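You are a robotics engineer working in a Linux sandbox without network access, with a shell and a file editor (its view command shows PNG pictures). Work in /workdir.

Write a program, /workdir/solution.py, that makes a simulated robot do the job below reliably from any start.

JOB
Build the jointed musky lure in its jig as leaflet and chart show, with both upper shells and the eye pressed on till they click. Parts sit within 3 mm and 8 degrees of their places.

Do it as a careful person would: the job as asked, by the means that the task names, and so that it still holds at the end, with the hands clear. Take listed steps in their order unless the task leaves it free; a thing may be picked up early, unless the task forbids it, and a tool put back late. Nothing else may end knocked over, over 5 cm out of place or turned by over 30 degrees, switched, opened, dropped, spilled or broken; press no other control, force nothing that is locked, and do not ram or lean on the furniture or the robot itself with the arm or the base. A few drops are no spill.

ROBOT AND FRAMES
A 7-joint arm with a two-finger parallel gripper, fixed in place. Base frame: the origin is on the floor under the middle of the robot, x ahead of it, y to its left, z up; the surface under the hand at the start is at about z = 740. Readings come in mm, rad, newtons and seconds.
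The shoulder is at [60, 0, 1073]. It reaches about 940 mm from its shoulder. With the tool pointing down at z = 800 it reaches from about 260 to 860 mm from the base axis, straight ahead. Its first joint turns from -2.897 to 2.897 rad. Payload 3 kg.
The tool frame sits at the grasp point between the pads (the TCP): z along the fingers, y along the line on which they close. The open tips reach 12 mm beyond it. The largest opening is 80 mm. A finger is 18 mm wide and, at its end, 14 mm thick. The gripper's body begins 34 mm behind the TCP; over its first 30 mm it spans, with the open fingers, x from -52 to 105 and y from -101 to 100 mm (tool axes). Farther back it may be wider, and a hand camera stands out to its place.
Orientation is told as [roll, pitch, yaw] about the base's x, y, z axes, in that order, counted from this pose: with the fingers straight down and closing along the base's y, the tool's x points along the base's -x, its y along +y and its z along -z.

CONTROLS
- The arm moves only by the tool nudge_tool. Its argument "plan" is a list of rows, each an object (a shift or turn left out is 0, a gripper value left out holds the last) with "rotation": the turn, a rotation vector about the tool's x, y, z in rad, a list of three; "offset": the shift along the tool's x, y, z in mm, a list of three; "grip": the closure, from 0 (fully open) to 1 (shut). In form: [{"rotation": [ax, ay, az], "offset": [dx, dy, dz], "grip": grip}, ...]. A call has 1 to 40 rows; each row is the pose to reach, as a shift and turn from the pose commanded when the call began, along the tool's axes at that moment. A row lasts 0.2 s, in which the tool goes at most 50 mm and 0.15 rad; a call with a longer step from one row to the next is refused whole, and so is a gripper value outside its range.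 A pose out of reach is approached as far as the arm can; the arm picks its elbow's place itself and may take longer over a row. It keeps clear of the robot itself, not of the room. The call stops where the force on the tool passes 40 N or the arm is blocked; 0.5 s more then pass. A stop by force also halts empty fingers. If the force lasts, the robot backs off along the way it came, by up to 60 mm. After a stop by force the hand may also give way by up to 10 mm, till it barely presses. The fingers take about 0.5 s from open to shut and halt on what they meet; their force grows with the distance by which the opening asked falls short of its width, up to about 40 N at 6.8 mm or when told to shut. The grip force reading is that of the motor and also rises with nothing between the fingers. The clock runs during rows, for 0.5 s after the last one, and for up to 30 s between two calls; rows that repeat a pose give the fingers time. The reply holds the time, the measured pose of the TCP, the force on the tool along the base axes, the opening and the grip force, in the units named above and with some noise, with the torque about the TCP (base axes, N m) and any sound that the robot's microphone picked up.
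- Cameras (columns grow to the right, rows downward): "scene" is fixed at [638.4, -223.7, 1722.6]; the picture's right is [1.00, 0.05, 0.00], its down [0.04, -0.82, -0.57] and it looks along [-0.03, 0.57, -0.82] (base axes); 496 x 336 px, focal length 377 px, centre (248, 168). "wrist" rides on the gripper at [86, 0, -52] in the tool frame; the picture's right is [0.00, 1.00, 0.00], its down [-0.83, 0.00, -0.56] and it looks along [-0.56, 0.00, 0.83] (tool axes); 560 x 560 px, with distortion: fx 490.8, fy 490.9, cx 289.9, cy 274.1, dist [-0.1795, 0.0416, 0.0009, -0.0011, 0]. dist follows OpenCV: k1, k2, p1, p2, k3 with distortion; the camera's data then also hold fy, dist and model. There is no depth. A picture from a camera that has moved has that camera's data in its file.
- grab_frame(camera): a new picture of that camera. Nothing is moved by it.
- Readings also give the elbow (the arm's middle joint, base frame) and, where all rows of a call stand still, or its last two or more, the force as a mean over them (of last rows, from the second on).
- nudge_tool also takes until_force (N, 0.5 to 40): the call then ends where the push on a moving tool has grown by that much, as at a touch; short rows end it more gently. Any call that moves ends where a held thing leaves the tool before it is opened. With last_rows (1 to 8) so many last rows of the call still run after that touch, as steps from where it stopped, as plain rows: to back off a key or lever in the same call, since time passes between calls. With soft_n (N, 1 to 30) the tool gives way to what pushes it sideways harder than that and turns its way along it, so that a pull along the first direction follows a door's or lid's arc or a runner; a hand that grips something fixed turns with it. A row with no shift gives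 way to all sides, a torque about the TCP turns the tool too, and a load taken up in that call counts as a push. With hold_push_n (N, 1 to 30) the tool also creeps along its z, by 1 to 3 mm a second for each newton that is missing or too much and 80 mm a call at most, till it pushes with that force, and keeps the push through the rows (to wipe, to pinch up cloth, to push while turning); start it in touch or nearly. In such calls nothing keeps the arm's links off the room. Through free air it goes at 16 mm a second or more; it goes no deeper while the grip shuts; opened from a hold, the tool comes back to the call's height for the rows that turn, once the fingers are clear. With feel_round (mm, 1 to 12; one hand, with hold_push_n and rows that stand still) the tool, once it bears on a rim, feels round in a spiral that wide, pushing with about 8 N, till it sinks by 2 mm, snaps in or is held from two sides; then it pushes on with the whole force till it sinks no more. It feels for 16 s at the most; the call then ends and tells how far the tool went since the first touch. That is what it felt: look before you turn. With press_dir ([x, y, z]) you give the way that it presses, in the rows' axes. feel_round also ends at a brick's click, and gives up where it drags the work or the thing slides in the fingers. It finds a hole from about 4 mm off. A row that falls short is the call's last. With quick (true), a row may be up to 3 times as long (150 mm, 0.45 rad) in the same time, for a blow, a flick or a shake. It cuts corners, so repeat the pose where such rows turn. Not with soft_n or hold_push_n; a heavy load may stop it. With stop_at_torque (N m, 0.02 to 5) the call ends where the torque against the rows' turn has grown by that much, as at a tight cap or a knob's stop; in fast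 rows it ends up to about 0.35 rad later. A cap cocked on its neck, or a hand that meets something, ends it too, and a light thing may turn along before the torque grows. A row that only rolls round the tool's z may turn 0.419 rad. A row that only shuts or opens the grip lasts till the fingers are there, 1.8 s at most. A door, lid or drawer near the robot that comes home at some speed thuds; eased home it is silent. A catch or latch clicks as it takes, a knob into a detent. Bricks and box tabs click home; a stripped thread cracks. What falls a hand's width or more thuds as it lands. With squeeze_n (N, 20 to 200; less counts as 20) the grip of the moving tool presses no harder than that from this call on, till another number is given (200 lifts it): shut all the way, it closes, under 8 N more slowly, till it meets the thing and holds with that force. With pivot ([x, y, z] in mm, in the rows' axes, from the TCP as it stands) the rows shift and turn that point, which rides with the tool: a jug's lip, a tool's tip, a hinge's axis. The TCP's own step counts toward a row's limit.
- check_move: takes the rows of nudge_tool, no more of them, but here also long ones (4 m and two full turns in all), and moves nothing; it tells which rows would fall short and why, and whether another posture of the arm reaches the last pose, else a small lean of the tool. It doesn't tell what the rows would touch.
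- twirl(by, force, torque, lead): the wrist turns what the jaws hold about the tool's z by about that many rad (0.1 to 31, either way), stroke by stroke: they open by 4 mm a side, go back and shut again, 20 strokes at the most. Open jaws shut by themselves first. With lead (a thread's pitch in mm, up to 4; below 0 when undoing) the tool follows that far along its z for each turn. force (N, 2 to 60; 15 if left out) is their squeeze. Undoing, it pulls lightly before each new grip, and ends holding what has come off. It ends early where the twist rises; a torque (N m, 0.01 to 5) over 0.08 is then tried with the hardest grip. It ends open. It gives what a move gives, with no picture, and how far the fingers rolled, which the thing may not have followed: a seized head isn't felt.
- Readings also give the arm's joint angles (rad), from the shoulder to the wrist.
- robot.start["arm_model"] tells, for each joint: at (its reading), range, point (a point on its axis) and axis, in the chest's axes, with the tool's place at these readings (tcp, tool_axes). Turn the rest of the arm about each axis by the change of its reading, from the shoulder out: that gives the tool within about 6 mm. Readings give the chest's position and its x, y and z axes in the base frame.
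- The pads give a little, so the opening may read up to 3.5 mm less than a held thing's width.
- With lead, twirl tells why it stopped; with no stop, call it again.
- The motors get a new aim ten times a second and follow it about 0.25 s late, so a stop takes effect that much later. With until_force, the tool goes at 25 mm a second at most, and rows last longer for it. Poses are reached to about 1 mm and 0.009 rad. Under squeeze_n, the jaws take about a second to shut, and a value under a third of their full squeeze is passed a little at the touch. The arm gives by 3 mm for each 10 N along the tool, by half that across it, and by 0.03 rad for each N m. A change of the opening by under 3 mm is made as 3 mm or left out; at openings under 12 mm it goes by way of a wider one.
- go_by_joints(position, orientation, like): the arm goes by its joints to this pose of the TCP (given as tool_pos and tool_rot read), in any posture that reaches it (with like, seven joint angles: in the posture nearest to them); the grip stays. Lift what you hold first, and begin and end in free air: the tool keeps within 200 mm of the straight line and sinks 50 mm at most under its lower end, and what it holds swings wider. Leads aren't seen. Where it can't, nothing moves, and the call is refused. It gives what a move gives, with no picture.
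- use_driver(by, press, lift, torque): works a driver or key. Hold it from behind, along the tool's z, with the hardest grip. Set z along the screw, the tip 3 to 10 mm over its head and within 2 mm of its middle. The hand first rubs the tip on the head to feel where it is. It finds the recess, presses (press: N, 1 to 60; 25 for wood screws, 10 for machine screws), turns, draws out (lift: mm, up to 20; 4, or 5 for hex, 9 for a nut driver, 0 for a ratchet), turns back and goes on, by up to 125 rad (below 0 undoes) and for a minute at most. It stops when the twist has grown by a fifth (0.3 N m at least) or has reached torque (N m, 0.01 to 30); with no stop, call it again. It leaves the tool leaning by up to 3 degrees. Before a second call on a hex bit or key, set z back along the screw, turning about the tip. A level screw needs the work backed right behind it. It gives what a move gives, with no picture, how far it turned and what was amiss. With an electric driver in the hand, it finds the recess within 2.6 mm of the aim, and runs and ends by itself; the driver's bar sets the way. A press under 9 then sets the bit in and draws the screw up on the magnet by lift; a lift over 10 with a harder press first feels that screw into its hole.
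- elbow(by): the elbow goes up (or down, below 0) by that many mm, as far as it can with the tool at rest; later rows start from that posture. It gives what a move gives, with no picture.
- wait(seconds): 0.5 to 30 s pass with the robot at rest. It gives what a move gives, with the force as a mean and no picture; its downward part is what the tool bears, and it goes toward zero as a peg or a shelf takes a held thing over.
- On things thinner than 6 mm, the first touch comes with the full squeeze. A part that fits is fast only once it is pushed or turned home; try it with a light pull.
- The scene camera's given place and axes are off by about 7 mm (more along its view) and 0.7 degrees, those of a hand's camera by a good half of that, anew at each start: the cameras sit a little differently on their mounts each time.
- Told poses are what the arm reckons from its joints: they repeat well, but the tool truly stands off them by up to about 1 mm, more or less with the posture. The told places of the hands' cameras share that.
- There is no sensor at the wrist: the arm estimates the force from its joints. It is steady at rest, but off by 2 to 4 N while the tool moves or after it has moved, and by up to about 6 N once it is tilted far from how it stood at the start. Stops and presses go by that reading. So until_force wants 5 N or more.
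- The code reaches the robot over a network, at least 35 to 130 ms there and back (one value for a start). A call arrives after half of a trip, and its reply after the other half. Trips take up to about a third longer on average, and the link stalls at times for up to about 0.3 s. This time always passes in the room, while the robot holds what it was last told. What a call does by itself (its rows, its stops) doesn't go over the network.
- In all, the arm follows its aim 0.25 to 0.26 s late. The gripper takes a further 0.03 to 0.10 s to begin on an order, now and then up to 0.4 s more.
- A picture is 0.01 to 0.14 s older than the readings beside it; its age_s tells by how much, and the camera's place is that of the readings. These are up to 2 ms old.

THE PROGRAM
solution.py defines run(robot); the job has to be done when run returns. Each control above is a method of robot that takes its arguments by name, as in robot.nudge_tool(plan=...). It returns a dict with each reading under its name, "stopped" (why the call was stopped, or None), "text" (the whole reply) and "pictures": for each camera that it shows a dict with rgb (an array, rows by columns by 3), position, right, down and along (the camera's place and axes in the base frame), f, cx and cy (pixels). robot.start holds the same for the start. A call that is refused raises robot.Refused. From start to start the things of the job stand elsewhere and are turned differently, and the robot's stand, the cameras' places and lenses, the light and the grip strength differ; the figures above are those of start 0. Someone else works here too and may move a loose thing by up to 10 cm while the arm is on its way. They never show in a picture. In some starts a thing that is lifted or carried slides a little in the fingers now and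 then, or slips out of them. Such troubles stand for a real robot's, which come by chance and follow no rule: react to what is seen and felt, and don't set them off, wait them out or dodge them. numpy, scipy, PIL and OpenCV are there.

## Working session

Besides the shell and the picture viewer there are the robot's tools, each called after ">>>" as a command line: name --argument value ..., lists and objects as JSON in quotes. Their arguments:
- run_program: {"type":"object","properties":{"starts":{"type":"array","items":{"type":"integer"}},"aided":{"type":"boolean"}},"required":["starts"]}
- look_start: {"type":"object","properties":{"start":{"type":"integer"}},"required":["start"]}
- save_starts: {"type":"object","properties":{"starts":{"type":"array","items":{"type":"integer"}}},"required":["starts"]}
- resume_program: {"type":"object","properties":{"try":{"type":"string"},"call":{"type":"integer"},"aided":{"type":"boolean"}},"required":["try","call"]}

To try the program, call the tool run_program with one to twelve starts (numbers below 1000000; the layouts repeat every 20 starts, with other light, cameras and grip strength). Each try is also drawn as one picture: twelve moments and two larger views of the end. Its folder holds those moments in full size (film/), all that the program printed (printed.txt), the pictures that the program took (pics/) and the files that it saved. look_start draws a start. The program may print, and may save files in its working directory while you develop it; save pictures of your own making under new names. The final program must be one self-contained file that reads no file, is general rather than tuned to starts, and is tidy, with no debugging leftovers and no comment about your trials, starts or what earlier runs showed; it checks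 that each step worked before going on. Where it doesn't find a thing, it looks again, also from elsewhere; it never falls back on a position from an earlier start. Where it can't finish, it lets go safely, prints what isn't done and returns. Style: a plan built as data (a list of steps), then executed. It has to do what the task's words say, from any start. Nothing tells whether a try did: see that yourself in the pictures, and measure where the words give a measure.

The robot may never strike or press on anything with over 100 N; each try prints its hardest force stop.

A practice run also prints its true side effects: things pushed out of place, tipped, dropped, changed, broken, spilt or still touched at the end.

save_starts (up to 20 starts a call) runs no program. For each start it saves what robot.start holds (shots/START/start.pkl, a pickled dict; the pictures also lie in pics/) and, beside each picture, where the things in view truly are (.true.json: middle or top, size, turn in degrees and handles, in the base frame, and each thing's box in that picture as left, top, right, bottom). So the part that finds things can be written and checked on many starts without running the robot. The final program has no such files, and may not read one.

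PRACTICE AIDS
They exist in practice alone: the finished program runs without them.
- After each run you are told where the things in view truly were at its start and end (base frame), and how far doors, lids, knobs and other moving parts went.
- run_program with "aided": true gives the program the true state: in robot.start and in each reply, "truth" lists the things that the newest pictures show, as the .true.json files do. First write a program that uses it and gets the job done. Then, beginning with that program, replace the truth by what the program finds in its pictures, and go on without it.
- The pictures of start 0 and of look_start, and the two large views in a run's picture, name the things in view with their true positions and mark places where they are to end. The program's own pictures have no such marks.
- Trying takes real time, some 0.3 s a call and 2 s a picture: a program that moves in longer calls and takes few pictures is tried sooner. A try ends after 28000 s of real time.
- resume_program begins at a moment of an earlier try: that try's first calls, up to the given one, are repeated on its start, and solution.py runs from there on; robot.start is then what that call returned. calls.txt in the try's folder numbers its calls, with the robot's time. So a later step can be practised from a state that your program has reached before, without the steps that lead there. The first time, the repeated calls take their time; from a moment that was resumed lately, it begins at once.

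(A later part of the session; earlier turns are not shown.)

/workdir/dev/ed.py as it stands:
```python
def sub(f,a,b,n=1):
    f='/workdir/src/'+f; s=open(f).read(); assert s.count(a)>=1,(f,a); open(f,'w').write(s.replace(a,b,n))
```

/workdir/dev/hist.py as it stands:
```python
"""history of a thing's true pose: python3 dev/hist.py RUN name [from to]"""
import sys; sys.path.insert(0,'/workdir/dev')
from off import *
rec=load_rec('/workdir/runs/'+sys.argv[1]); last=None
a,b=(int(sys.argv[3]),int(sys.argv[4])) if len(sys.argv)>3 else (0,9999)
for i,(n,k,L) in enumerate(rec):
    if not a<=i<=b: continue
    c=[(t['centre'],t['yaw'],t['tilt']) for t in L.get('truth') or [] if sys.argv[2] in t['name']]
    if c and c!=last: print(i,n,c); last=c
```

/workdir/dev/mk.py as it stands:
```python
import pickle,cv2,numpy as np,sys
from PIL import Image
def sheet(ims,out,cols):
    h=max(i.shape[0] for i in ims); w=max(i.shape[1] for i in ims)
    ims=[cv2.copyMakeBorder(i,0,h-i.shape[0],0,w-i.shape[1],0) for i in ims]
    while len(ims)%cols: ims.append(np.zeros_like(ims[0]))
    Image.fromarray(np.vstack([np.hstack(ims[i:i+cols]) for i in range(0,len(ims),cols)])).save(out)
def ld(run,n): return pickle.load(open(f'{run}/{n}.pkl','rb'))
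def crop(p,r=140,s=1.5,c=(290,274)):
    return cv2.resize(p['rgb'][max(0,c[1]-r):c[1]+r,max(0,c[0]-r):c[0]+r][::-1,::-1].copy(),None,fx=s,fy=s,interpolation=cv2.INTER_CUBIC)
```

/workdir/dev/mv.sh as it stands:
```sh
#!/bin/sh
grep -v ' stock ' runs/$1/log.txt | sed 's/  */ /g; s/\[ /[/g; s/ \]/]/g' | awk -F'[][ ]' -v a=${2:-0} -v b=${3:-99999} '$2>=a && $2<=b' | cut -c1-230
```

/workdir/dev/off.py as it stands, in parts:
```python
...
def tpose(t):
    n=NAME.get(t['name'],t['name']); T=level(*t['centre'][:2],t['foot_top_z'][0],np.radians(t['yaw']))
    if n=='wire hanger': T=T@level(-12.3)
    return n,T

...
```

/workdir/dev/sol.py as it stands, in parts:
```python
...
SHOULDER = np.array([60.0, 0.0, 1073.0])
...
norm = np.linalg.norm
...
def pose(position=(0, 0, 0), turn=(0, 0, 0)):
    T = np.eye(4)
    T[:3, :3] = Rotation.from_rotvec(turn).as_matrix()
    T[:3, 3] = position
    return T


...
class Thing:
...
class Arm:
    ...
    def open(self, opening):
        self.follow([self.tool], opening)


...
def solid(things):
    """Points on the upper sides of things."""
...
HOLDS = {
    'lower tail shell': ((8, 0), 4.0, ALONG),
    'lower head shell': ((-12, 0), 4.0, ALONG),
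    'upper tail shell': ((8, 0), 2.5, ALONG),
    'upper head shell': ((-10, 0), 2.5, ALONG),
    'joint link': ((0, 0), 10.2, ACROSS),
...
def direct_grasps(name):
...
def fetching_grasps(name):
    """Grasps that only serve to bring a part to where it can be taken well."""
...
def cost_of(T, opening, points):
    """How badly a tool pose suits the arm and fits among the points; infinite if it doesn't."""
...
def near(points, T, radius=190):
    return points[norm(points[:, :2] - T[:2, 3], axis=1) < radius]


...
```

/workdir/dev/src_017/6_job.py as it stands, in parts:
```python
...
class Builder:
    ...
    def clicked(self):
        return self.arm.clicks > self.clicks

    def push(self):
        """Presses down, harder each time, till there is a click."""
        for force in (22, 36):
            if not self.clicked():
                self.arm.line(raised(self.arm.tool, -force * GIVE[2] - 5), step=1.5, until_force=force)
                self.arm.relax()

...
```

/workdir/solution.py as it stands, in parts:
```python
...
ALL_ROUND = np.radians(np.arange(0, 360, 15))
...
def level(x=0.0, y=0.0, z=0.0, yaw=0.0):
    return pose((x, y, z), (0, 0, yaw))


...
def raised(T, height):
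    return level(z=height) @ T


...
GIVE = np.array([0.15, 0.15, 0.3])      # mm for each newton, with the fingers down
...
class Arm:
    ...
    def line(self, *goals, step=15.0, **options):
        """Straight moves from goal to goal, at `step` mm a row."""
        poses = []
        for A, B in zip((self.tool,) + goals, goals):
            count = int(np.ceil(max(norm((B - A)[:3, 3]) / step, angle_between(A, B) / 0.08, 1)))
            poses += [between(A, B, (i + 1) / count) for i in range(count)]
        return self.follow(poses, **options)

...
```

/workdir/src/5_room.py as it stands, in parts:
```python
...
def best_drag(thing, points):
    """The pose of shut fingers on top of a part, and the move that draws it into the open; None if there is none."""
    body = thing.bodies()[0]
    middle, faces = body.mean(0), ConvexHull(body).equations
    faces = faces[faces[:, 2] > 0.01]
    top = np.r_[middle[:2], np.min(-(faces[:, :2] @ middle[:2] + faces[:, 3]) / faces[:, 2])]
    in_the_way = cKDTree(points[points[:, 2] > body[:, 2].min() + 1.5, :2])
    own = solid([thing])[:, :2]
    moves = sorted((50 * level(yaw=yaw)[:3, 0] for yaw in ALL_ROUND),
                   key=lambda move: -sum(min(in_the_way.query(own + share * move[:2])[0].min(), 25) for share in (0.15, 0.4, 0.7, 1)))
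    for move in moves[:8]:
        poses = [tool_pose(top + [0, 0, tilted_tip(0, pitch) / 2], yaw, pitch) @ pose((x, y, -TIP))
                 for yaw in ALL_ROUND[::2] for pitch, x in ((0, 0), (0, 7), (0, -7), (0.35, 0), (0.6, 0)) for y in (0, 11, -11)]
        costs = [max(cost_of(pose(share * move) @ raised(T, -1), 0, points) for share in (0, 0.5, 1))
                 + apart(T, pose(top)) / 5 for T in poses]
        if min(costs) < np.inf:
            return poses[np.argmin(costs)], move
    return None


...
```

View /workdir/dev/a.png

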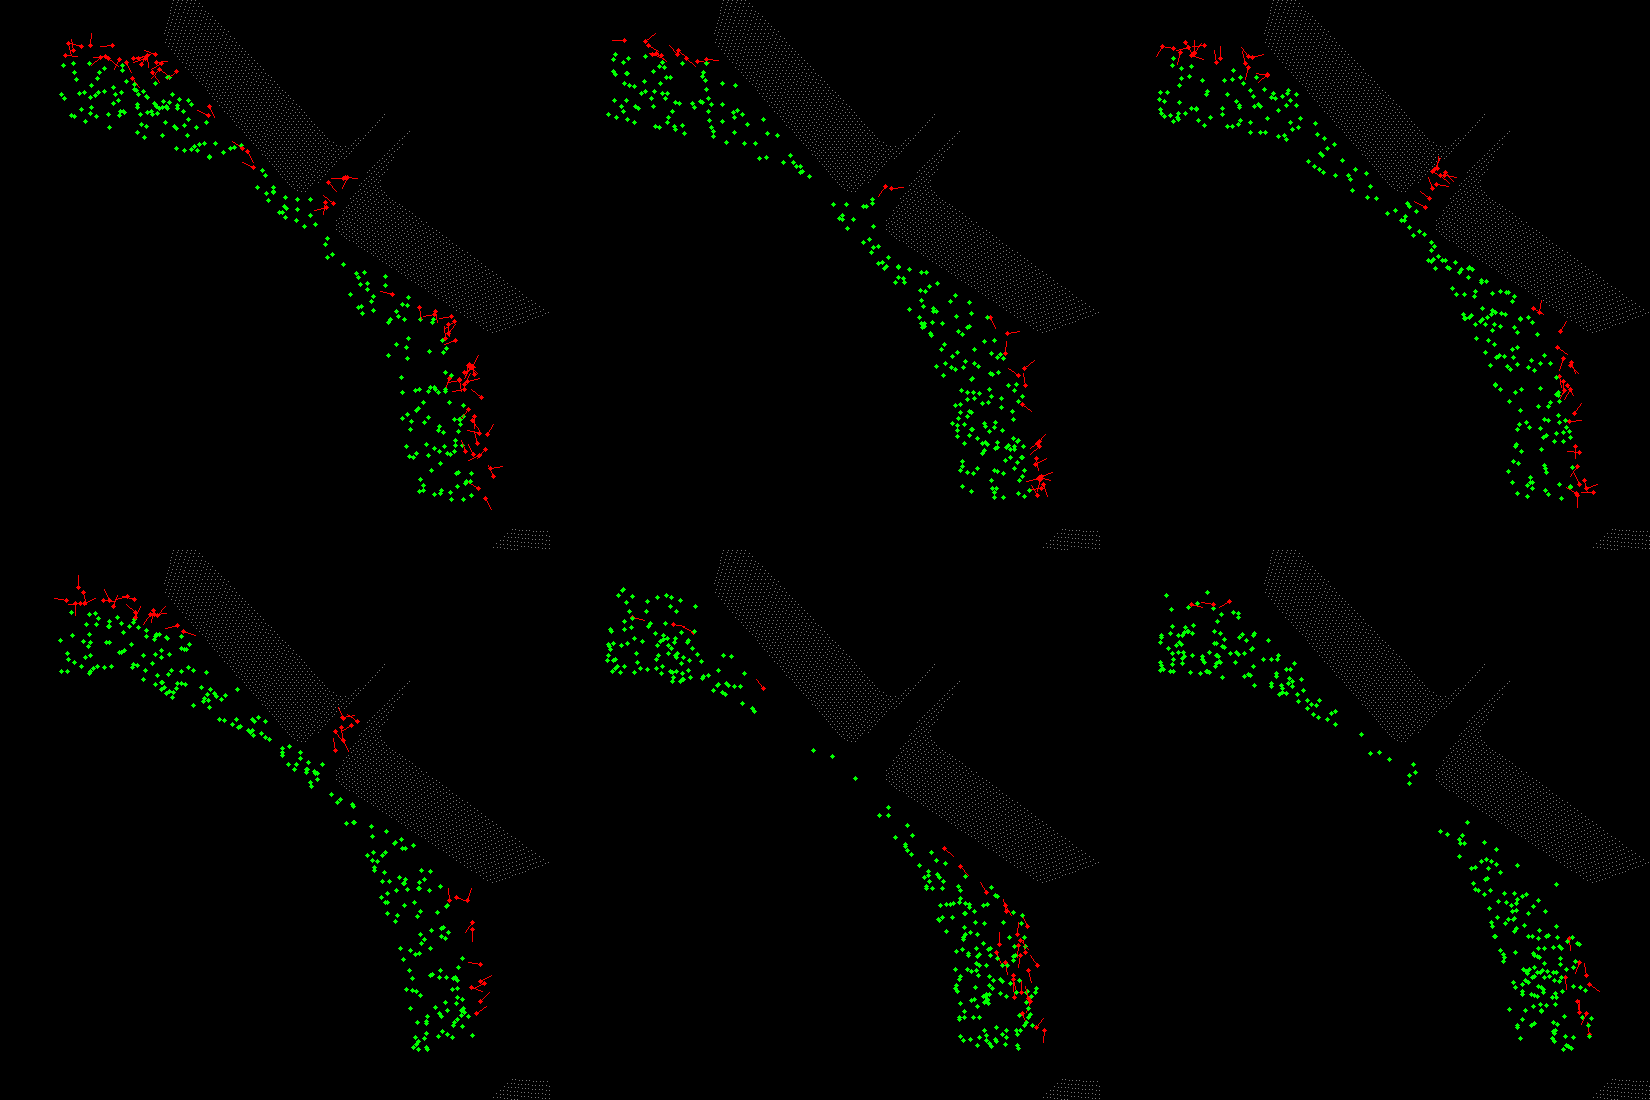

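```bash
cd /workdir/dev; cat > t48.py <<'E'
# all 20 layouts by truth: is there an option for every step (walls only where a survey exists)
from off import *
import sol
done={}
for d in sorted(glob.glob('/workdir/runs/01[0-9]_start*')+glob.glob('/workdir/runs/0[2-9][0-9]_start*')):
    if os.path.exists(d+'/rec.pkl'): done[int(d.split('start')[1])%20]=d
print(sorted(done))
for s in range(20):
    L={}
    for f in glob.glob(f'/workdir/shots/{s}/pics/*.true.json'):
        for t in json.load(open(f))['things']: L[(t['name'],tuple(t['centre']))]=t
    things=[Thing(*tpose(t)) for t in L.values() if tpose(t)[0] in HOLDS]
    out=[]
    for t in things:
        pts=near(solid([o for o in things if o is not t]),t.pose,260)
        d=min([g.cost+cost_of(t.pose@g.tool,g.opening,pts) for g in direct_grasps(t.name)])
        if d==np.inf:
            f=min([g.cost+cost_of(t.pose@g.tool,g.opening,pts) for g in fetching_grasps(t.name)])
            out.append(f"{t.name} r={norm(t.pose[:2,3]-SHOULDER[:2]):.0f} {f:.1f}")
    print(s,len(things),out)
E
python3 t48.py; cd ..; grep -h -i "snap\b" runs/01[1-7]_start*/log.txt | grep -i heard | sed 's/.*F \(\[[^]]*\]\).*\(stopped[^.]*\).*/\1 \2/' | cut -c1-170 | head -50
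```

```text
[0, 1, 2, 3, 4, 5, 6, 7, 8, 9, 10, 11, 12, 13, 14, 15, 16, 17]
0 11 ['upper head shell r=846 2.7']
1 11 ['upper tail shell r=810 4.0']
2 14 ['lower tail shell r=875 6.6']
3 11 ['wire hanger r=863 3.8', 'joint link r=829 1.9', 'upper head shell r=811 4.2']
4 14 []
5 10 ['upper head shell r=822 2.8']
6 14 ['wire hanger r=843 2.8']
7 10 []
8 11 ['lower head shell r=837 5.2', 'glass eye r=840 2.6']
9 12 []
10 14 ['upper head shell r=823 3.0']
11 14 ['glass eye r=831 2.1']
12 11 ['small slug r=830 3.3']
13 12 []
14 14 ['lower tail shell r=851 2.9', 'upper tail shell r=797 4.0']
15 13 []
16 13 ['small slug r=883 6.5']
17 14 ['upper tail shell r=885 11.2']
18 11 []
19 14 ['wire hanger r=829 1.9', 'wire hanger r=835 2.9', 'upper tail shell r=801 3.3']
[0.4, -1.5, 1.8] stopped in row 11: the force on the tool changed by as much as was asked; the commanded pose now lies on the row's line, as far along as the tool got
[1.6, -1.9, 0.4] stopped in row 13: the force on the tool passed its limit at 42 N (the readings are from after the stop); the commanded pose is now the measured one
[0.1, -1.1, 3.0] stopped in row 10: the force on the tool changed by as much as was asked; the commanded pose now lies on the row's line, as far along as the tool got
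[2.4, 0.1, 3.5] stopped in row 13: the force on the tool changed by as much as was asked; the commanded pose now lies on the row's line, as far along as the tool got
[-1.0, 0.5, 2.8] stopped in row 12: the force on the tool changed by as much as was asked; the commanded pose now lies on the row's line, as far along as the tool got
[2.1, 0.7, 5.2] stopped in row 10: the force on the tool changed by as much as was asked; the commanded pose now lies on the row's line, as far along as the tool got
[1.6, 1.0, -0.8] stopped in row 2: it sank and bears again, or is held from two sides; the commanded pose is now the measured one
[-0.2, 0.0, 2.1] stopped in row 12: the force on the tool changed by as much as was asked; the commanded pose now lies on the row's line, as far along as the tool got
[-1.9, -0.7, 1.3] stopped in row 12: the force on the tool changed by as much as was asked; the commanded pose now lies on the row's line, as far along as the tool got
[1.5, -0.2, 1.9] stopped in row 2: it sank and bears again, or is held from two sides; the commanded pose is now the measured one
[0.3, -0.7, 2.1] stopped in row 2: it sank and bears again, or is held from two sides; the commanded pose is now the measured one
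[-0.2, -1.2, 3.6] stopped in row 10: the force on the tool changed by as much as was asked; the commanded pose now lies on the row's line, as far along as the tool got
[0.5, 1.7, 2.1] stopped in row 11: the force on the tool changed by as much as was asked; the commanded pose now lies on the row's line, as far along as the tool got
[-0.1, 0.3, 1.2] stopped in row 2: it sank and bears again, or is held from two sides; the commanded pose is now the measured one
[-1.1, 0.1, 5.2] stopped in row 8: the force on the tool changed by as much as was asked; the commanded pose now lies on the row's line, as far along as the tool got
[0.8, -0.6, 0.1] stopped in row 2: it sank and bears again, or is held from two sides; the commanded pose is now the measured one
[279 463s]     mv [559.7 394.7 783.9] err [ 0.4  0.7 10.3] F [-1.9, -2.8, 19.7] w 53.3 q 0.39 -1.4 heard: snap
[295 486s]     mv [604.5 351.7 802.5] err [ 0.5 -0.1 10.5] F [-1.2, -3.6, 20.0] w 13.5 q 0.26 -0.62 heard: snap
[218 427s]     mv [468.6 488.4 784.4] err [ -0.4  -0.8 -11.4] F [-0.6, 0.8, 11.1] w 37.5 q 0.37 -1.32 heard: snap
[-3.4, -0.8, 1.6] stopped in row 8: the force on the tool changed by as much as was asked; the commanded pose now lies on the row's line, as far along as the tool got
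[260 506s]     mv [607.3 353.3 803.5] err [ 0.6  0.5 10. ] F [-7.7, -4.9, 22.0] w 13.4 q 0.23 -0.6 heard: snap
[475 867s]     mv [431.8 525.4 782.5] err [0.  0.4 8.4] F [-4.3, -1.8, 15.0] w 37.7 q 0.46 -1.07 heard: snap
[-2.7, 0.2, 2.9] stopped in row 8: the force on the tool changed by as much as was asked; the commanded pose now lies on the row's line, as far along as the tool got
[1.3, 0.7, 4.0] stopped in row 11: the force on the tool changed by as much as was asked; the commanded pose now lies on the row's line, as far along as the tool got
[-2.8, -2.6, 4.3] stopped in row 8: the force on the tool changed by as much as was asked; the commanded pose now lies on the row's line, as far along as the tool got
[-1.4, -0.4, 3.9] stopped in row 9: the force on the tool changed by as much as was asked; the commanded pose now lies on the row's line, as far along as the tool got
[193 288s]     mv [467.8 487.2 784.6] err [-0.6 -1.2  8.4] F [-5.2, -4.1, 19.7] w 37.6 q -0.47 1.34 heard: snap
[-1.1, 0.9, 1.7] stopped in row 8: the force on the tool changed by as much as was asked; the commanded pose now lies on the row's line, as far along as the tool got
[227 340s]     mv [605.7 350.9 801.8] err [ 0.7  0.7 13.8] F [-9.5, -5.3, 29.3] w 13.9 q -0.1 -0.82 heard: snap
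[-1.5, -0.9, 4.2] stopped in row 11: the force on the tool changed by as much as was asked; the commanded pose now lies on the row's line, as far along as the tool got
[-1.4, -0.4, 1.2] stopped in row 11: the force on the tool changed by as much as was asked; the commanded pose now lies on the row's line, as far along as the tool got
[276 490s]     mv [570.3 385.5 802.3] err [ 0.2  0.2 13.3] F [-8.1, -5.4, 29.1] w 13.4 q 0.22 -0.59 heard: snap
[0.3, -0.4, 0.1] stopped in row 11: the force on the tool changed by as much as was asked; the commanded pose now lies on the row's line, as far along as the tool got
[209 319s]     mv [489.1 465.7 784.2] err [-0.1  0.   7.7] F [-2.1, -2.6, 13.6] w 53.3 q 0.35 -1.28 heard: snap
[227 343s]     mv [534.7 423.3 803.3] err [ 0.7 -0.1 10.1] F [-0.8, -4.9, 20.9] w 13.4 q 0.24 -0.69 heard: snap
```

```bash
cd /workdir/dev; python3 - <<'E'
from ed import sub
sub('5_room.py','''    moves = sorted((50 * level(yaw=yaw)[:3, 0] for yaw in ALL_ROUND),
                   key=lambda move: -sum(min(in_the_way.query(own + share * move[:2])[0].min(), 25) for share in (0.15, 0.4, 0.7, 1)))
    for move in moves[:8]:
''','''
    def badness(move):
        room = sum(min(in_the_way.query(own + share * move[:2])[0].min(), 25) for share in (0.15, 0.4, 0.7, 1))
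        return max(0, norm((top + move - SHOULDER)[:2]) - 740) / 2 - room

    for move in sorted((50 * level(yaw=yaw)[:3, 0] for yaw in ALL_ROUND), key=badness)[:8]:
''')
sub('6_job.py','''        for force in (22, 36):
            if not self.clicked():
                self.arm.line(raised(self.arm.tool, -force * GIVE[2] - 5), step=1.5, until_force=force)
''','''        for force, step in ((22, 1.5), (36, 1.5), (40, 3)):
            if not self.clicked():
                self.arm.line(raised(self.arm.tool, -force * GIVE[2] - 4 * step), step=step, until_force=force)
''')
E
cd ..; cat > final.sh <<'E'
#!/bin/sh
# the program without development lines
cat src/[0-9]*.py | grep -v '#dbg$' > solution.py
python3 -m pyflakes solution.py 2>/dev/null; python3 -c "import ast;ast.parse(open('solution.py').read())"; grep -c dbg solution.py
E
chmod +x final.sh; ./build.sh dev/dbg.py; python3 -c "import solution"; cat dev/lg.sh dev/tr.sh dev/events.py
```

```text
#!/bin/sh
# dev/lg.sh run [from [to]] : log without moves
grep -v '  mv \|  snap \| stock ' runs/$1/log.txt | sed 's/  */ /g; s/\[ /[/g; s/ \]/]/g' | awk -F'[][ ]' -v a=${2:-0} -v b=${3:-99999} '$2>=a && $2<=b' | cut -c1-230
#!/bin/sh
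# dev/tr.sh run [from [to]] : only troubles and rescues
dev/lg.sh "$@" | grep 'INJ\|TROUB\|inspect\|set down\|drag\|=====\|joints\|elbow' | sed 's/array//g; s/np.float64//g' | cut -c1-200
"""slides and slips in aided runs"""
import sys,re; sys.path.insert(0,'/workdir/dev')
from off import *
tot=0;T_=0
for run in sorted(sum((glob.glob('/workdir/runs/'+a+'*') for a in sys.argv[1:]),[])):
    rec=load_rec(run); txt=open(run+'/log.txt').read(); n=0; out=[]
    for m in re.finditer(r'\[(\d+) \d+s\] shut',txt):
        i=int(m.group(1)); ref=None
        for j in range(i,min(i+14,len(rec))):
            nm,k,L=rec[j]
            if nm!='nudge_tool': continue
            if k['plan'][0].get('grip',1)<1: break
            r,p,y=L['tool_rot']; M=tool_pose(L['tool_pos'],y,p,r); ts=L.get('truth') or []
            if ref is None:
                ts=[t for t in ts if t['name'] not in('slotted block','leaflet','lure chart')]
                if not ts: break
                t=min(ts,key=lambda t:norm(np.array(t['centre'])-M[:3,3])); name=t['name']; t0=rec[j-2][2]['clock']
                if norm(np.array(t['centre'])-M[:3,3])>45: break
                ref=(apply(inv(M),t['centre']),t['yaw']-np.degrees(y),t['tilt']); n+=1; continue
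            ts=[t for t in ts if t['name']==name]
            if not ts: continue
            t=min(ts,key=lambda t:norm(np.array(t['centre'])-M[:3,3]))
            if 'until_force' in k and 'left' not in str(L['stopped']): break
            now=(apply(inv(M),t['centre']),t['yaw']-np.degrees(y),t['tilt']); d=now[0]-ref[0]; dy=(now[1]-ref[1]+180)%360-180
            if 'left' in str(L['stopped']):
                out.append(f"   {j} SLIP {name} after {L['clock']-t0:.0f}s -> {t['centre']} tilt {t['tilt']} foot {t['foot_top_z']} tool {np.round(L['tool_pos'])}"); break
            if norm(d)>1.9 or abs(dy)>2.5 or abs(now[2]-ref[2])>2:
                out.append(f"   {j} slide {name} after {L['clock']-t0:.0f}s d {d.round(1)} yaw {dy:.0f} tilt {ref[2]}->{now[2]}"); ref=now
    print(run.split('/')[-1],'carries',n); 
    if out: print('\n'.join(out))
```

>>> run_program --starts '[37,22,36,26]' --aided true

```text
start 37: the program ran to its end; ended at 621 s after 333 calls; force stops 0; side effects: none; picture: runs/018_start37/film.png
truly, at the start (base frame, mm): lower head shell middle [315.0, 569.0, 749.0], turned -45.0 degrees; lower tail shell middle [454.0, 613.0, 749.0], turned -74.0 degrees; wire hanger middle [206.0, 469.0, 748.0], turned -59.0 degrees; wire hanger middle [389.0, 711.0, 748.0], turned 116.0 degrees; joint link middle [312.0, 339.0, 748.0], turned 92.0 degrees; large ballast slug middle [421.0, 316.0, 748.0], turned -122.0 degrees; small ballast slug middle [522.0, 276.0, 748.0], turned -4.0 degrees; rattle chamber middle [606.0, 526.0, 748.0], turned 123.0 degrees; diving lip middle [749.0, 359.0, 763.0], turned -26.0 degrees; upper head shell middle [754.0, -32.0, 751.0], turned 131.0 degrees; upper tail shell middle [936.0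, 124.0, 749.0], turned 118.0 degrees; glass eye middle [464.0, 231.0, 745.0], turned 143.0 degrees
truly, at the end (base frame, mm): lower head shell middle [603.0, 352.0, 761.0], turned -45.0 degrees; lower tail shell middle [497.0, 459.0, 761.0], turned -45.0 degrees; wire hanger middle [477.0, 454.0, 769.0], turned -134.0 degrees; wire hanger middle [462.0, 491.0, 769.0], turned 136.0 degrees; wire hanger middle [598.0, 324.0, 769.0], turned -134.0 degrees; joint link middle [538.0, 418.0, 769.0], turned -46.0 degrees; large ballast slug middle [589.0, 357.0, 769.0], turned -137.0 degrees; small ballast slug middle [504.0, 447.0, 769.0], turned 42.0 degrees; rattle chamber middle [575.0, 388.0, 769.0], turned 78.0 degrees; diving lip middle [613.0, 296.0, 770.0], turned -44.0 degrees; upper head shell middle [754.0, -32.0, 751.0], turned 131.0 degrees; upper tail shell middle [958.0, 111.0, 749.0], turned 106.0 degrees; glass eye middle [464.0, 231.0, 745.0], turned 143.0 degrees; slotted block middle [747.0, 354.0, 747.0], turned -26.0 degrees
Trying again: the upper tail shell is not in the fingers.
Trying again: there was no room to take the upper tail shell.
Trying again: there was no room to take the upper tail shell.
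Trying again: there was no room to take the upper tail shell.
Trying again: there was no room to take the upper tail shell.
Trying again: there was no room to take the upper tail shell.
Trying again: there was no room to take the upper tail shell.
Trying again: there was no room to take the upper tail shell.
Trying again: there was no room to take the upper tail shell.
Trying again: there was no room to take the upper tail shell.
Trying again: there was no room to take the upper tail shell.
Trying again: there was no room to take the upper tail shell.
Trying again: there was no room to take the upper tail shell.
Trying again: there was no room to take the upper tail shell.
Stopped: the upper tail shell could not be set in. Not done: upper tail shell, upper head shell, glass eye.

start 22: the program ran to its end; ended at 418 s after 261 calls; force stops 0; side effects: none; picture: runs/018_start22/film.png
truly, at the start (base frame, mm): lower head shell middle [219.0, 577.0, 749.0], turned 30.0 degrees; lower tail shell middle [364.0, 820.0, 749.0], turned 119.0 degrees; wire hanger middle [441.0, 395.0, 748.0], turned 9.0 degrees; wire hanger middle [315.0, 394.0, 748.0], turned -173.0 degrees; joint link middle [734.0, 451.0, 748.0], turned -30.0 degrees; large ballast slug middle [640.0, 271.0, 748.0], turned 42.0 degrees; small ballast slug middle [469.0, 326.0, 748.0], turned 15.0 degrees; rattle chamber middle [615.0, 530.0, 748.0], turned -50.0 degrees; diving lip middle [691.0, 512.0, 763.0], turned -61.0 degrees; upper head shell middle [727.0, 195.0, 751.0], turned -124.0 degrees; upper tail shell middle [519.0, 235.0, 749.0], turned 68.0 degrees; glass eye middle [737.0, 88.0, 745.0], turned 68.0 degrees
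truly, at the end (base frame, mm): lower head shell middle [533.0, 423.0, 761.0], turned -45.0 degrees; lower tail shell middle [426.0, 529.0, 761.0], turned -45.0 degrees; wire hanger middle [528.0, 396.0, 769.0], turned -134.0 degrees; wire hanger middle [406.0, 524.0, 769.0], turned -134.0 degrees; wire hanger middle [391.0, 562.0, 769.0], turned 136.0 degrees; wire hanger middle [590.0, 365.0, 769.0], turned -46.0 degrees; joint link middle [466.0, 489.0, 769.0], turned -46.0 degrees; diving lip middle [542.0, 367.0, 770.0], turned -45.0 degrees; upper head shell middle [533.0, 423.0, 781.0], turned -44.0 degrees; upper tail shell middle [426.0, 529.0, 779.0], turned -45.0 degrees; glass eye middle [570.0, 387.0, 793.0], turned 97.0 degrees; slotted block middle [687.0, 509.0, 747.0], turned -61.0 degrees
Trying again: the wire hanger has slid in the fingers.
The lure is built.

start 36: the program ran to its end; ended at 403 s after 255 calls; force stops 0; side effects: none; picture: runs/018_start36/film.png
truly, at the start (base frame, mm): lower head shell middle [243.0, 474.0, 749.0], turned -19.0 degrees; lower tail shell middle [244.0, 745.0, 749.0], turned -126.0 degrees; wire hanger middle [635.0, 572.0, 748.0], turned -148.0 degrees; wire hanger middle [494.0, 557.0, 748.0], turned -105.0 degrees; wire hanger middle [544.0, 532.0, 748.0], turned -115.0 degrees; joint link middle [586.0, 477.0, 748.0], turned 144.0 degrees; large ballast slug middle [638.0, 498.0, 748.0], turned 116.0 degrees; small ballast slug middle [930.0, 153.0, 748.0], turned -10.0 degrees; rattle chamber middle [724.0, 223.0, 748.0], turned -6.0 degrees; diving lip middle [682.0, 430.0, 763.0], turned -63.0 degrees; upper head shell middle [629.0, 132.0, 751.0], turned 179.0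 degrees; upper tail shell middle [826.0, 184.0, 749.0], turned 12.0 degrees; glass eye middle [752.0, -13.0, 745.0], turned 159.0 degrees; slotted block middle [678.0, 427.0, 747.0], turned -63.0 degrees
truly, at the end (base frame, mm): lower head shell middle [603.0, 352.0, 761.0], turned -45.0 degrees; lower tail shell middle [497.0, 458.0, 761.0], turned -45.0 degrees; wire hanger middle [598.0, 325.0, 769.0], turned -136.0 degrees; wire hanger middle [462.0, 491.0, 769.0], turned 137.0 degrees; wire hanger middle [477.0, 453.0, 769.0], turned -135.0 degrees; joint link middle [538.0, 418.0, 769.0], turned 135.0 degrees; diving lip middle [612.0, 297.0, 770.0], turned -45.0 degrees; upper head shell middle [603.0, 352.0, 781.0], turned -45.0 degrees; upper tail shell middle [497.0, 458.0, 779.0], turned -44.0 degrees; glass eye middle [640.0, 315.0, 793.0], turned -172.0 degrees; slotted block middle [678.0, 427.0, 747.0], turned -63.0 degrees
The lure is built.

start 26: the program ran to its end; ended at 402 s after 253 calls; force stops 0; side effects: none; picture: runs/018_start26/film.png
truly, at the start (base frame, mm): lower head shell middle [218.0, 437.0, 749.0], turned 104.0 degrees; lower tail shell middle [226.0, 645.0, 749.0], turned 108.0 degrees; wire hanger middle [296.0, 504.0, 748.0], turned 138.0 degrees; joint link middle [526.0, 619.0, 748.0], turned -118.0 degrees; large ballast slug middle [745.0, 282.0, 748.0], turned 101.0 degrees; small ballast slug middle [489.0, 580.0, 748.0], turned -149.0 degrees; rattle chamber middle [729.0, 323.0, 748.0], turned 45.0 degrees; diving lip middle [659.0, 466.0, 763.0], turned -75.0 degrees; upper head shell middle [564.0, 112.0, 751.0], turned 174.0 degrees; upper tail shell middle [773.0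, 80.0, 749.0], turned 31.0 degrees; glass eye middle [838.0, 175.0, 745.0], turned -87.0 degrees
truly, at the end (base frame, mm): lower head shell middle [532.0, 423.0, 761.0], turned -45.0 degrees; lower tail shell middle [426.0, 529.0, 761.0], turned -45.0 degrees; wire hanger middle [528.0, 395.0, 769.0], turned -134.0 degrees; wire hanger middle [406.0, 525.0, 769.0], turned -134.0 degrees; wire hanger middle [591.0, 365.0, 769.0], turned -45.0 degrees; joint link middle [466.0, 488.0, 769.0], turned -46.0 degrees; diving lip middle [542.0, 367.0, 770.0], turned -43.0 degrees; upper head shell middle [532.0, 423.0, 781.0], turned -44.0 degrees; upper tail shell middle [426.0, 529.0, 779.0], turned -45.0 degrees; glass eye middle [570.0, 387.0, 793.0], turned -29.0 degrees; slotted block middle [654.0, 465.0, 747.0], turned -75.0 degrees
The lure is built.
```

```bash
cd /workdir; dev/lg.sh 018_start37 195 260; dev/mv.sh 018_start37 195 215 | cut -c1-200; python3 dev/hist.py 018_start37 "upper tail shell" 195 240
```

```text
[199 314s] inspect upper tail shell upper tail shell [936.82 124.78 740.] 0 4 -> (array([959.02, 110.93, 740.]), 0.9, 0, False, '| true [1. -0.1] dz 0.0 dyaw 0 tilt 0')
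[199 314s] drag upper tail shell None
[199 314s] TROUBLE there was no room to take the upper tail shell
[210 345s] inspect upper tail shell upper tail shell [959.02 110.93 740.] 0 4 -> (array([959.16, 110.93, 740.]), 0.85, 0, False, '| true [1.2 -0.1] dz 0.0 dyaw 0 tilt 0')
[210 345s] drag upper tail shell None
[210 345s] TROUBLE there was no room to take the upper tail shell
[221 370s] inspect upper tail shell upper tail shell [959.16 110.93 740.] 0 4 -> (array([959.05, 110.82, 740.]), 0.88, 0, False, '| true [1.1 -0.2] dz 0.0 dyaw 0 tilt 0')
[221 370s] drag upper tail shell None
[221 370s] TROUBLE there was no room to take the upper tail shell
[232 394s] inspect upper tail shell upper tail shell [959.05 110.82 740.] 0 4 -> (array([959.16, 110.77, 740.]), 0.85, 0, False, '| true [1.2 -0.2] dz 0.0 dyaw 0 tilt 0')
[232 394s] drag upper tail shell None
[232 394s] TROUBLE there was no room to take the upper tail shell
[243 418s] inspect upper tail shell upper tail shell [959.16 110.77 740.] 0 4 -> (array([959.12, 110.88, 740.]), 0.89, 0, False, '| true [1.1 -0.1] dz 0.0 dyaw 0 tilt 0')
[243 418s] drag upper tail shell None
[243 418s] TROUBLE there was no room to take the upper tail shell
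[254 443s] inspect upper tail shell upper tail shell [959.12 110.88 740.] 0 4 -> (array([959.12, 110.78, 740.]), 0.88, 0, False, '| true [1.1 -0.2] dz 0.0 dyaw 0 tilt 0')
[254 443s] drag upper tail shell None
[254 443s] TROUBLE there was no room to take the upper tail shell
[195 308s] snap [0.4 -0.1 0.3]
[196 312s] mv [897.5 140.3 872.2] err [-0. -0.1 0.6] F [-0.6, -1.4, -2.4] w 79.9 q -0.18 -2.2
[197 312s] snap [0.2 0.1 0.1]
[198 314s] mv [912. 82.3 869.] err [0.1 0.1 0.1] F [-3.0, -1.6, -2.2] w 79.9 q 0.37 -2.81
[199 314s] snap [-0.1 0.2 -0.1]
[199 314s] inspect upper tail shell upper tail shell [936.82 124.78 740.] 0 4 -> (array([959.02, 110.93, 740.]), 0.9, 0, False, '| true [1. -0.1] dz 0.0 dyaw 0 tilt 0')
[199 314s] drag upper tail shell None
[199 314s] TROUBLE there was no room to take the upper tail shell
[200 323s] mv [912.2 82.1 893.8] err [0.3 -0.4 -0.1] F [-2.2, -0.7, -2.6] w 79.9 q 0.38 -2.81
[201 329s] mv [734.6 83.9 950.1] err [-0.3 0.6 0.1] F [-0.9, -1.5, -1.7] w 79.9 q -0.46 -0.15
[202 329s] snap [-0. 0.2 -0.]
[203 332s] mv [902.6 104.4 865.] err [-0.5 -0. -0.8] F [-2.3, -1.8, -0.4] w 79.9 q -0.39 0.7
[204 332s] snap [0.4 0.1 0.3]
[205 339s] mv [914. 76.8 865.5] err [-0.1 0.1 -0.2] F [-1.7, -2.8, -1.7] w 79.9 q -0.1 -1.63
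[206 339s] snap [0.4 -0.3 -0.1]
[207 343s] mv [919.6 127.7 871.6] err [-0.4 0.4 0.] F [-0.7, -3.1, -0.7] w 79.9 q -0.22 -2.28
[208 343s] snap [0.1 -0. 0.1]
[209 345s] mv [933.2 68.1 869.4] err [-0.1 -0.7 0.5] F [-2.3, -2.7, -0.4] w 79.9 q 0.29 -2.85
[210 345s] snap [0.3 0.2 0.1]
[210 345s] inspect upper tail shell upper tail shell [959.02 110.93 740.] 0 4 -> (array([959.16, 110.93, 740.]), 0.85, 0, False, '| true [1.2 -0.1] dz 0.0 dyaw 0 tilt 0')
[210 345s] drag upper tail shell None
[210 345s] TROUBLE there was no room to take the upper tail shell
[211 348s] mv [933.5 68. 893.5] err [-0. -0.3 -1.] F [-2.1, -2.9, -0.2] w 79.9 q 0.3 -2.84
[212 353s] mv [735. 83.5 950.3] err [0.1 0.2 0.3] F [-0.9, -1.9, -1.4] w 79.9 q -0.51 -0.17
[213 353s] snap [-0.2 -0. 0.1]
[214 357s] mv [903.6 103.5 866.] err [0.3 -0.9 0.2] F [-1.5, -2.6, -1.9] w 79.9 q -0.43 0.69
[215 357s] snap [0.1 -0.1 0.3]
195 grab_frame [([958.0, 111.0, 749.0], 106.0, 0)]
```

View /workdir/runs/018_start37/film.png

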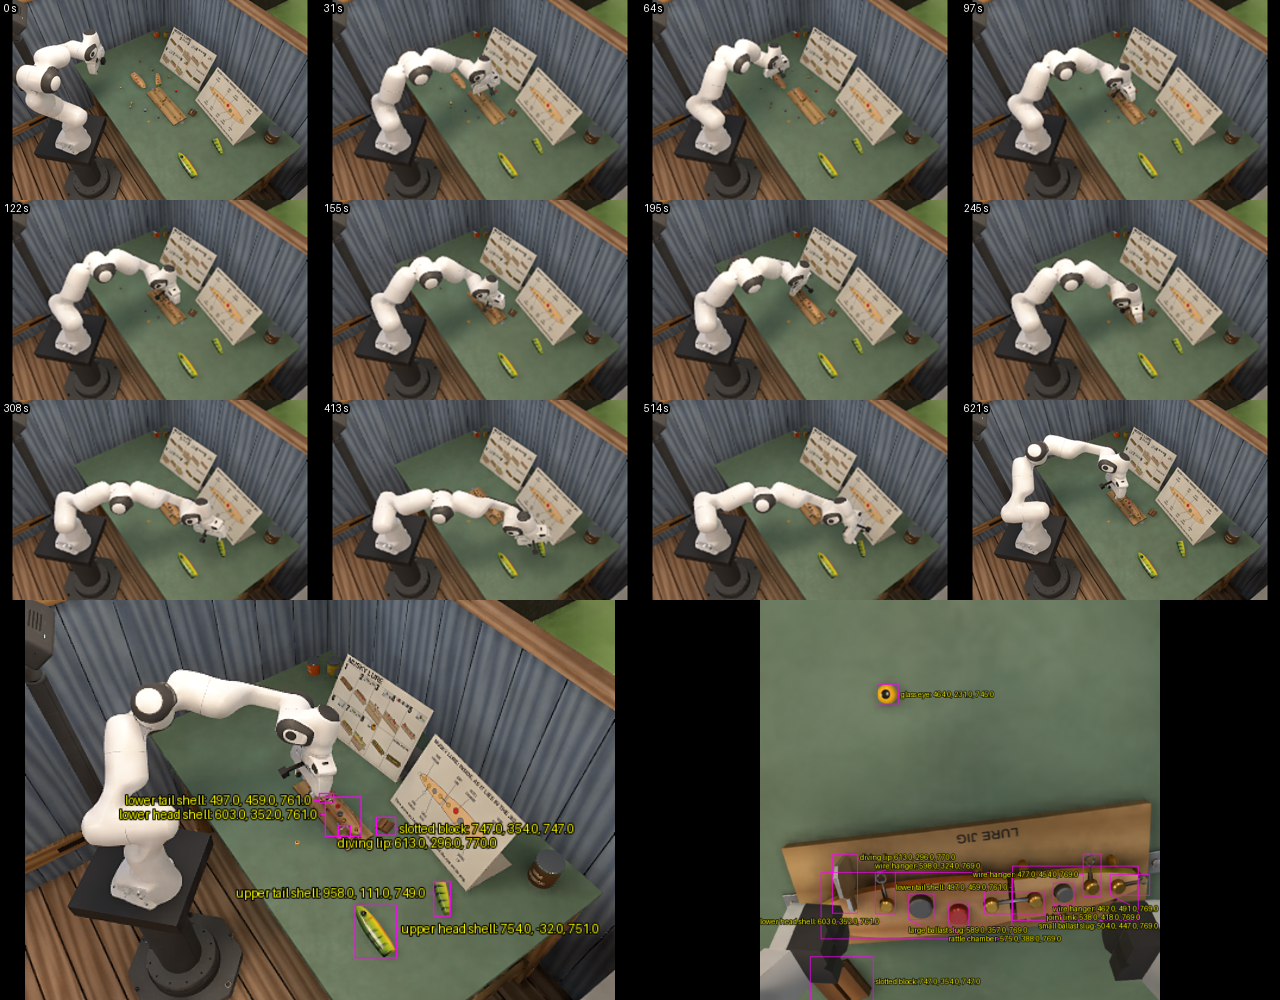

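```bash
cd /workdir; dev/mv.sh 018_start37 178 191 | cut -c1-220; python3 dev/hist.py 018_start37 "upper tail shell" 170 195
```

```text
[178 274s] mv [608.8 291.2 788.1] err [0. -0.1 -0.1] F [-3.1, -2.3, -1.1] w 11.1 q -0.09 -0.36
[179 276s] mv [608.3 291. 842.8] err [-0.1 -0.4 -0.3] F [-1.5, -0.7, -1.2] w 11.1 q -0.09 -0.35
[180 280s] mv [614.8 296.8 847.2] err [0.4 0.3 0.2] F [-1.0, -1.5, -2.1] w 79.9 q 0.23 -1.76
[181 280s] snap [-0.4 -0. 0.3]
[181 280s] refit lower head shell 0.86 [0.19 0.25] -0.39 | true [1.3 0.7] dz 0.0 dyaw 0 tilt 0
[181 280s] check diving lip 0.69 [0.7 -0.25] -0.1 | true [1.5 0.] dz 0.0 dyaw -1 tilt 0
[181 280s] ===== upper tail shell
[181 280s] choose upper tail shell [937.49 124.76] cost 11.54 direct False open 77.25 [0. 40. 150.63]
[182 283s] mv [875.9 170.9 799.1] err [-0.7 -0.8 0.] F [-2.3, -0.6, -0.7] w 77.0 q -0.19 -1.87
[183 283s] snap [0.3 -0. 0.3]
[183 283s] look upper tail shell 0.85 moved [-0.67 0.02] 1.39 | true [0.8 0.8] dz 0.0 dyaw -0 tilt 0
[184 284s] mv [889.2 166.2 782.] err [0.3 0.4 0.5] F [-1.5, -1.2, -2.3] w 77.0 q -0.17 -1.92
[185 287s] mv [908.2 159.5 756.2] err [-0.4 -0.2 -0.7] F [-1.7, -0.2, -0.5] w 77.0 q -0.1 -2.03
[186 288s] mv [908.2 159.3 756.5] err [0. -0.2 0.3] F [-1.9, -0.4, -0.1] w 0.0 q -0.1 -2.04
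[187 288s] snap [0.4 -0.4 -0.1]
[187 288s] shut 0.0 55.25 0.94 [20.19 6.46 15.76] -11.79 | true [1.1 -0.1] dz 0.0 dyaw 0 tilt 0
[188 289s] mv [908.2 159.4 756.6] err [-0.4 0.5 0.2] F [-1.8, -0.3, -0.1] w 77.0 q -0.1 -2.04
[188 289s] TROUBLE the upper tail shell is not in the fingers
[189 291s] mv [908. 160.1 781.] err [-0.2 0.7 -0.6] F [-2.2, -1.3, 0.2] w 77.0 q -0.1 -2.04
[190 297s] mv [732.6 96.4 949.6] err [-0.7 0.6 -0.4] F [0.0, -3.1, -1.2] w 79.9 q -0.41 -0.13
[191 297s] snap [-0.1 0.2 -0.1]
170 grab_frame [([936.0, 124.0, 749.0], 118.0, 0)]
186 nudge_tool [([958.0, 111.0, 749.0], 106.0, 0)]
```

```bash
cd /workdir; dev/mv.sh 017_start6 159 163 | cut -c1-260;  dev/mv.sh 017_start6 173 177 | cut -c1-260; python3 dev/hist.py 017_start6 "wire hanger" 159 190 | cut -c1-250; grep -l " drag " runs/*/log.txt
```

```text
[159 250s] snap [0.2 0.3 0.]
[159 250s] refit lower head shell 0.85 [0.48 0.28] 0.49 | true [0.9 0.3] dz 0.0 dyaw -0 tilt 0
[159 250s] check wire hanger 0.66 [-0.42 -0.29] -0.07 | true [0.8 0.1] dz 0.0 dyaw -1 tilt 0
[159 250s] ===== wire hanger
[159 250s] drag wire hanger (array([329.18, 790.06, 768.44]), array([50., 0., 0.]))
[160 256s] mv [328.6 789.1 798.] err [-0.5 -0.9 -0.4] F [-1.2, 1.1, -1.6] w 0.0 q 0.46 -2.23
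[161 259s] mv [329.3 791. 769.5] err [0.2 1. 4.1] F [-1.8, 1.2, -1.6] w 0.0 q 0.45 -2.24 stopped in row 11: the force on the tool changed by as much as was asked; the commanded pose now lies on the row's line, as far along as the 
[162 264s] mv [378.2 791.7 762.4] err [-1.1 0.7 -7.1] F [-5.7, 3.1, 7.8] w 0.0 q 0.5 -2.42
[162 264s] TROUBLE there was no room to take the wire hanger
[163 266s] mv [379.4 790.3 781.8] err [1.2 -1.4 -5.6] F [-0.6, 2.7, -3.0] w 0.0 q 0.5 -2.42
[173 289s] snap [-0. -0. 0.1]
[173 289s] inspect wire hanger wire hanger [380.02 800.28 740.] 0.57 4 -> (array([371.97, 802.19, 746.]), 0.51, 90, True, '| true [0.2 -0.2] dz 7.2 dyaw -1 tilt 90')
[173 289s] drag wire hanger (array([366.69, 803.94, 764.41]), array([-43.3, 25. , 0.]))
[174 308s] mv [367. 803.8 794.3] err [0.4 -0.1 -0.1] F [-1.2, 2.1, -0.9] w 0.0 q 0.47 -2.44
[175 311s] mv [366.8 803.5 765.9] err [0.2 -0.4 4.5] F [-1.1, 1.5, -0.8] w 0.0 q 0.45 -2.44 stopped in row 11: the force on the tool changed by as much as was asked; the commanded pose now lies on the row's line, as far along as t
[176 315s] mv [342.2 818.4 755.4] err [18.7 -10.1 -10.5] F [-0.5, 0.2, 0.2] w 0.0 q 0.46 -2.45 stopped in row 18: the force on the tool passed its limit at 40 N (the readings are from after the stop); the commanded pose is now the
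[176 315s] TROUBLE there was no room to take the wire hanger
[177 316s] mv [343.5 818.7 780.4] err [1.3 0.3 0.] F [-2.2, 0.2, -3.7] w 0.0 q 0.46 -2.43
159 grab_frame [([528.0, 395.0, 769.0], -135.0, 0), ([406.0, 525.0, 769.0], -135.0, 0), ([391.0, 562.0, 769.0], 136.0, 0), ([336.0, 786.0, 748.0], -72.0, 0)]
161 nudge_tool [([528.0, 395.0, 769.0], -135.0, 0), ([406.0, 525.0, 769.0], -135.0, 0), ([391.0, 562.0, 769.0], 136.0, 0), ([337.0, 786.0, 748.0], -72.0, 0)]
162 nudge_tool [([528.0, 395.0, 769.0], -135.0, 0), ([406.0, 525.0, 769.0], -135.0, 0), ([391.0, 562.0, 769.0], 136.0, 0), ([381.0, 794.0, 745.0], -72.0, 90)]
163 nudge_tool [([528.0, 395.0, 769.0], -135.0, 0), ([406.0, 525.0, 769.0], -135.0, 0), ([391.0, 562.0, 769.0], 136.0, 0), ([383.0, 793.0, 746.0], -72.0, 90)]
175 nudge_tool [([528.0, 395.0, 769.0], -135.0, 0), ([406.0, 525.0, 769.0], -135.0, 0), ([391.0, 562.0, 769.0], 136.0, 0), ([383.0, 794.0, 746.0], -73.0, 90)]
176 nudge_tool [([528.0, 395.0, 769.0], -135.0, 0), ([406.0, 525.0, 769.0], -135.0, 0), ([391.0, 562.0, 769.0], 136.0, 0), ([366.0, 799.0, 748.0], -111.0, 0)]
runs/016_start5/log.txt
runs/017_start6/log.txt
runs/018_start37/log.txt
```

```bash
cd /workdir; grep -n -A5 " drag " runs/016_start5/log.txt | sed 's/  */ /g' | cut -c1-200 | head -40; grep -n -A14 "def drag" dev/src_016/6_job.py
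```

```text
566:[402 751s] drag diving lip (array([575.83, 478.22, 765.25]), array([-25. , 43.3, 0. ]))
567-[403 762s] mv [575.6 478.6 794.8] err [-0.3 0.4 -0.4] F [-0.4, -0.1, 0.2] w 0.0 q -0.06 -1.05
568-[404 765s] mv [576. 478.3 766.2] err [0.1 0.1 4. ] F [-1.3, 0.5, 1.9] w 0.0 q -0.06 -1.03 stopped in row 11: the force on the tool changed by as much as was asked; the commanded pose now lies on t
569-[405 768s] mv [551.1 521.6 764.9] err [ 0.1 -0. 0.2] F [1.1, -0.2, -0.9] w 0.0 q -0.04 -0.99
570-[405 768s] TROUBLE there was no room to take the diving lip
571-[406 770s] mv [550.9 521.1 789.5] err [-0.2 -0.5 -0.4] F [0.9, -0.1, -1.2] w 0.0 q -0.04 -1.0
--
584:[416 787s] drag diving lip (array([575.83, 478.93, 764.8 ]), array([-25. , 43.3, 0. ]))
585-[417 800s] mv [576. 478.7 794.9] err [ 0.1 -0.2 0.1] F [-1.1, 1.0, 0.5] w 0.0 q -0.06 -1.05
586-[418 803s] mv [575.5 479.6 765.7] err [-0.4 0.7 3.9] F [-0.4, -0.8, 1.4] w 0.0 q -0.06 -1.03 stopped in row 12: the force on the tool changed by as much as was asked; the commanded pose now lies o
587-[419 806s] mv [550.4 522.5 764.6] err [-0.1 -0.4 0.4] F [2.5, -1.0, -0.7] w 0.0 q -0.04 -0.99
588-[419 806s] TROUBLE there was no room to take the diving lip
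589-[420 808s] mv [550.3 522.3 789.5] err [-0.1 -0.2 -0.1] F [0.0, -0.4, -2.8] w 0.0 q -0.04 -1.0
--
602:[430 825s] drag diving lip (array([575.57, 479.88, 764.9 ]), array([-25. , 43.3, 0. ]))
603-[431 837s] mv [575.8 479.7 794.8] err [ 0.2 -0.2 -0.1] F [0.1, -0.3, 0.1] w 0.0 q -0.06 -1.06
604-[432 840s] mv [576.1 480.7 765.4] err [0.5 0.8 3.5] F [0.2, -0.6, 0.7] w 0.0 q -0.06 -1.03 stopped in row 11: the force on the tool changed by as much as was asked; the commanded pose now lies on 
605-[433 844s] mv [550.5 522.8 764. ] err [-0.6 -1.2 0.1] F [0.3, -1.4, -0.4] w 0.0 q -0.04 -0.99
606-[433 844s] TROUBLE there was no room to take the diving lip
607-[434 845s] mv [550.4 522.7 789. ] err [-0.1 -0.1 0. ] F [0.7, 0.2, -0.3] w 0.0 q -0.04 -1.0
--
620:[444 862s] drag diving lip (array([575.61, 480.5 , 764.62]), array([-25. , 43.3, 0. ]))
621-[445 875s] mv [576.1 480.2 794.3] err [ 0.5 -0.3 -0.3] F [0.4, -0.2, -1.0] w 0.0 q -0.06 -1.05
622-[446 878s] mv [575.8 480.6 765.5] err [0.2 0.1 3.9] F [1.7, -0.9, 2.2] w 0.0 q -0.06 -1.03 stopped in row 11: the force on the tool changed by as much as was asked; the commanded pose now lies on 
623-[447 881s] mv [550. 524.3 763.7] err [-0.8 0.4 -0.3] F [0.7, -2.2, -0.8] w 0.0 q -0.04 -0.99
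624-[447 881s] TROUBLE there was no room to take the diving lip
625-[448 882s] mv [550.5 524.1 789.3] err [ 0.5 -0.2 0.6] F [0.4, 0.6, -2.1] w 0.0 q -0.03 -0.99
--
638:[458 900s] drag diving lip (array([575.47, 480.81, 764.31]), array([-25. , 43.3, 0. ]))
639-[459 912s] mv [575.7 480.8 793.8] err [ 0.2 0. -0.5] F [1.0, 0.8, 0.2] w 0.0 q -0.05 -1.05
640-[460 915s] mv [575.8 481.4 765.2] err [0.3 0.6 3.9] F [-0.5, 0.3, 1.3] w 0.0 q -0.05 -1.03 stopped in row 11: the force on the tool changed by as much as was asked; the commanded pose now lies on 
641-[461 919s] mv [550.5 524.5 763.3] err [-0.3 -0.2 -0.4] F [0.6, -0.6, -0.3] w 0.0 q -0.03 -0.99
642-[461 919s] TROUBLE there was no room to take the diving lip
643-[462 920s] mv [550.9 523.8 789. ] err [ 0.4 -0.7 0.7] F [-1.0, -0.4, -2.0] w 0.0 q -0.03 -1.0
--
656:[472 937s] drag diving lip (array([577.3 , 477.72, 763.49]), array([-25. , 43.3, 0. ]))
657-[473 950s] mv [577.8 478.3 793.1] err [ 0.5 0.6 -0.4] F [-0.8, 1.3, -0.7] w 0.0 q 0.21 -1.75
658-[474 952s] mv [577. 478. 768.1] err [-0.3 0.3 7.6] F [0.2, -0.4, -0.1] w 0.0 q 0.21 -1.75 stopped in row 11: the force on the tool changed by as much as was asked; the commanded pose now lies on t
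659-[475 956s] mv [552.3 520.2 766.5] err [ 0.3 -1.1 -0.1] F [1.4, -1.6, -1.1] w 0.0 q 0.21 -1.68
660-[475 956s] TROUBLE there was no room to take the diving lip
350:    def drag(self, thing):
351-        """Draws a part out into the open, with the shut fingertips on top of it."""
352-        self.miss(thing)
353-        plan = best_drag(thing, near(self.obstacles(), thing.pose, 300))
354-        dbg('drag', thing.name, plan and (plan[0][:3, 3], plan[1]))  #dbg
355-        if plan:
356-            start, move = plan
357-            self.travel(raised(start, 30), 0)
358-            self.arm.line(raised(start, -3), step=3, until_force=5)
359-            self.arm.line(pose(move) @ raised(self.arm.tool, -1.5), step=4, until_force=15)
360-            self.lost = Thing(thing.name, pose(0.8 * move) @ thing.pose)
361-
362-    def free_spot(self, tool, part, shunned):
363-        """A place on the bare table for a tool and a part that stand so over it, far from the shunned things."""
364-        points, own = self.obstacles(), solid([Thing(self.held.name, part)])[::4]
```

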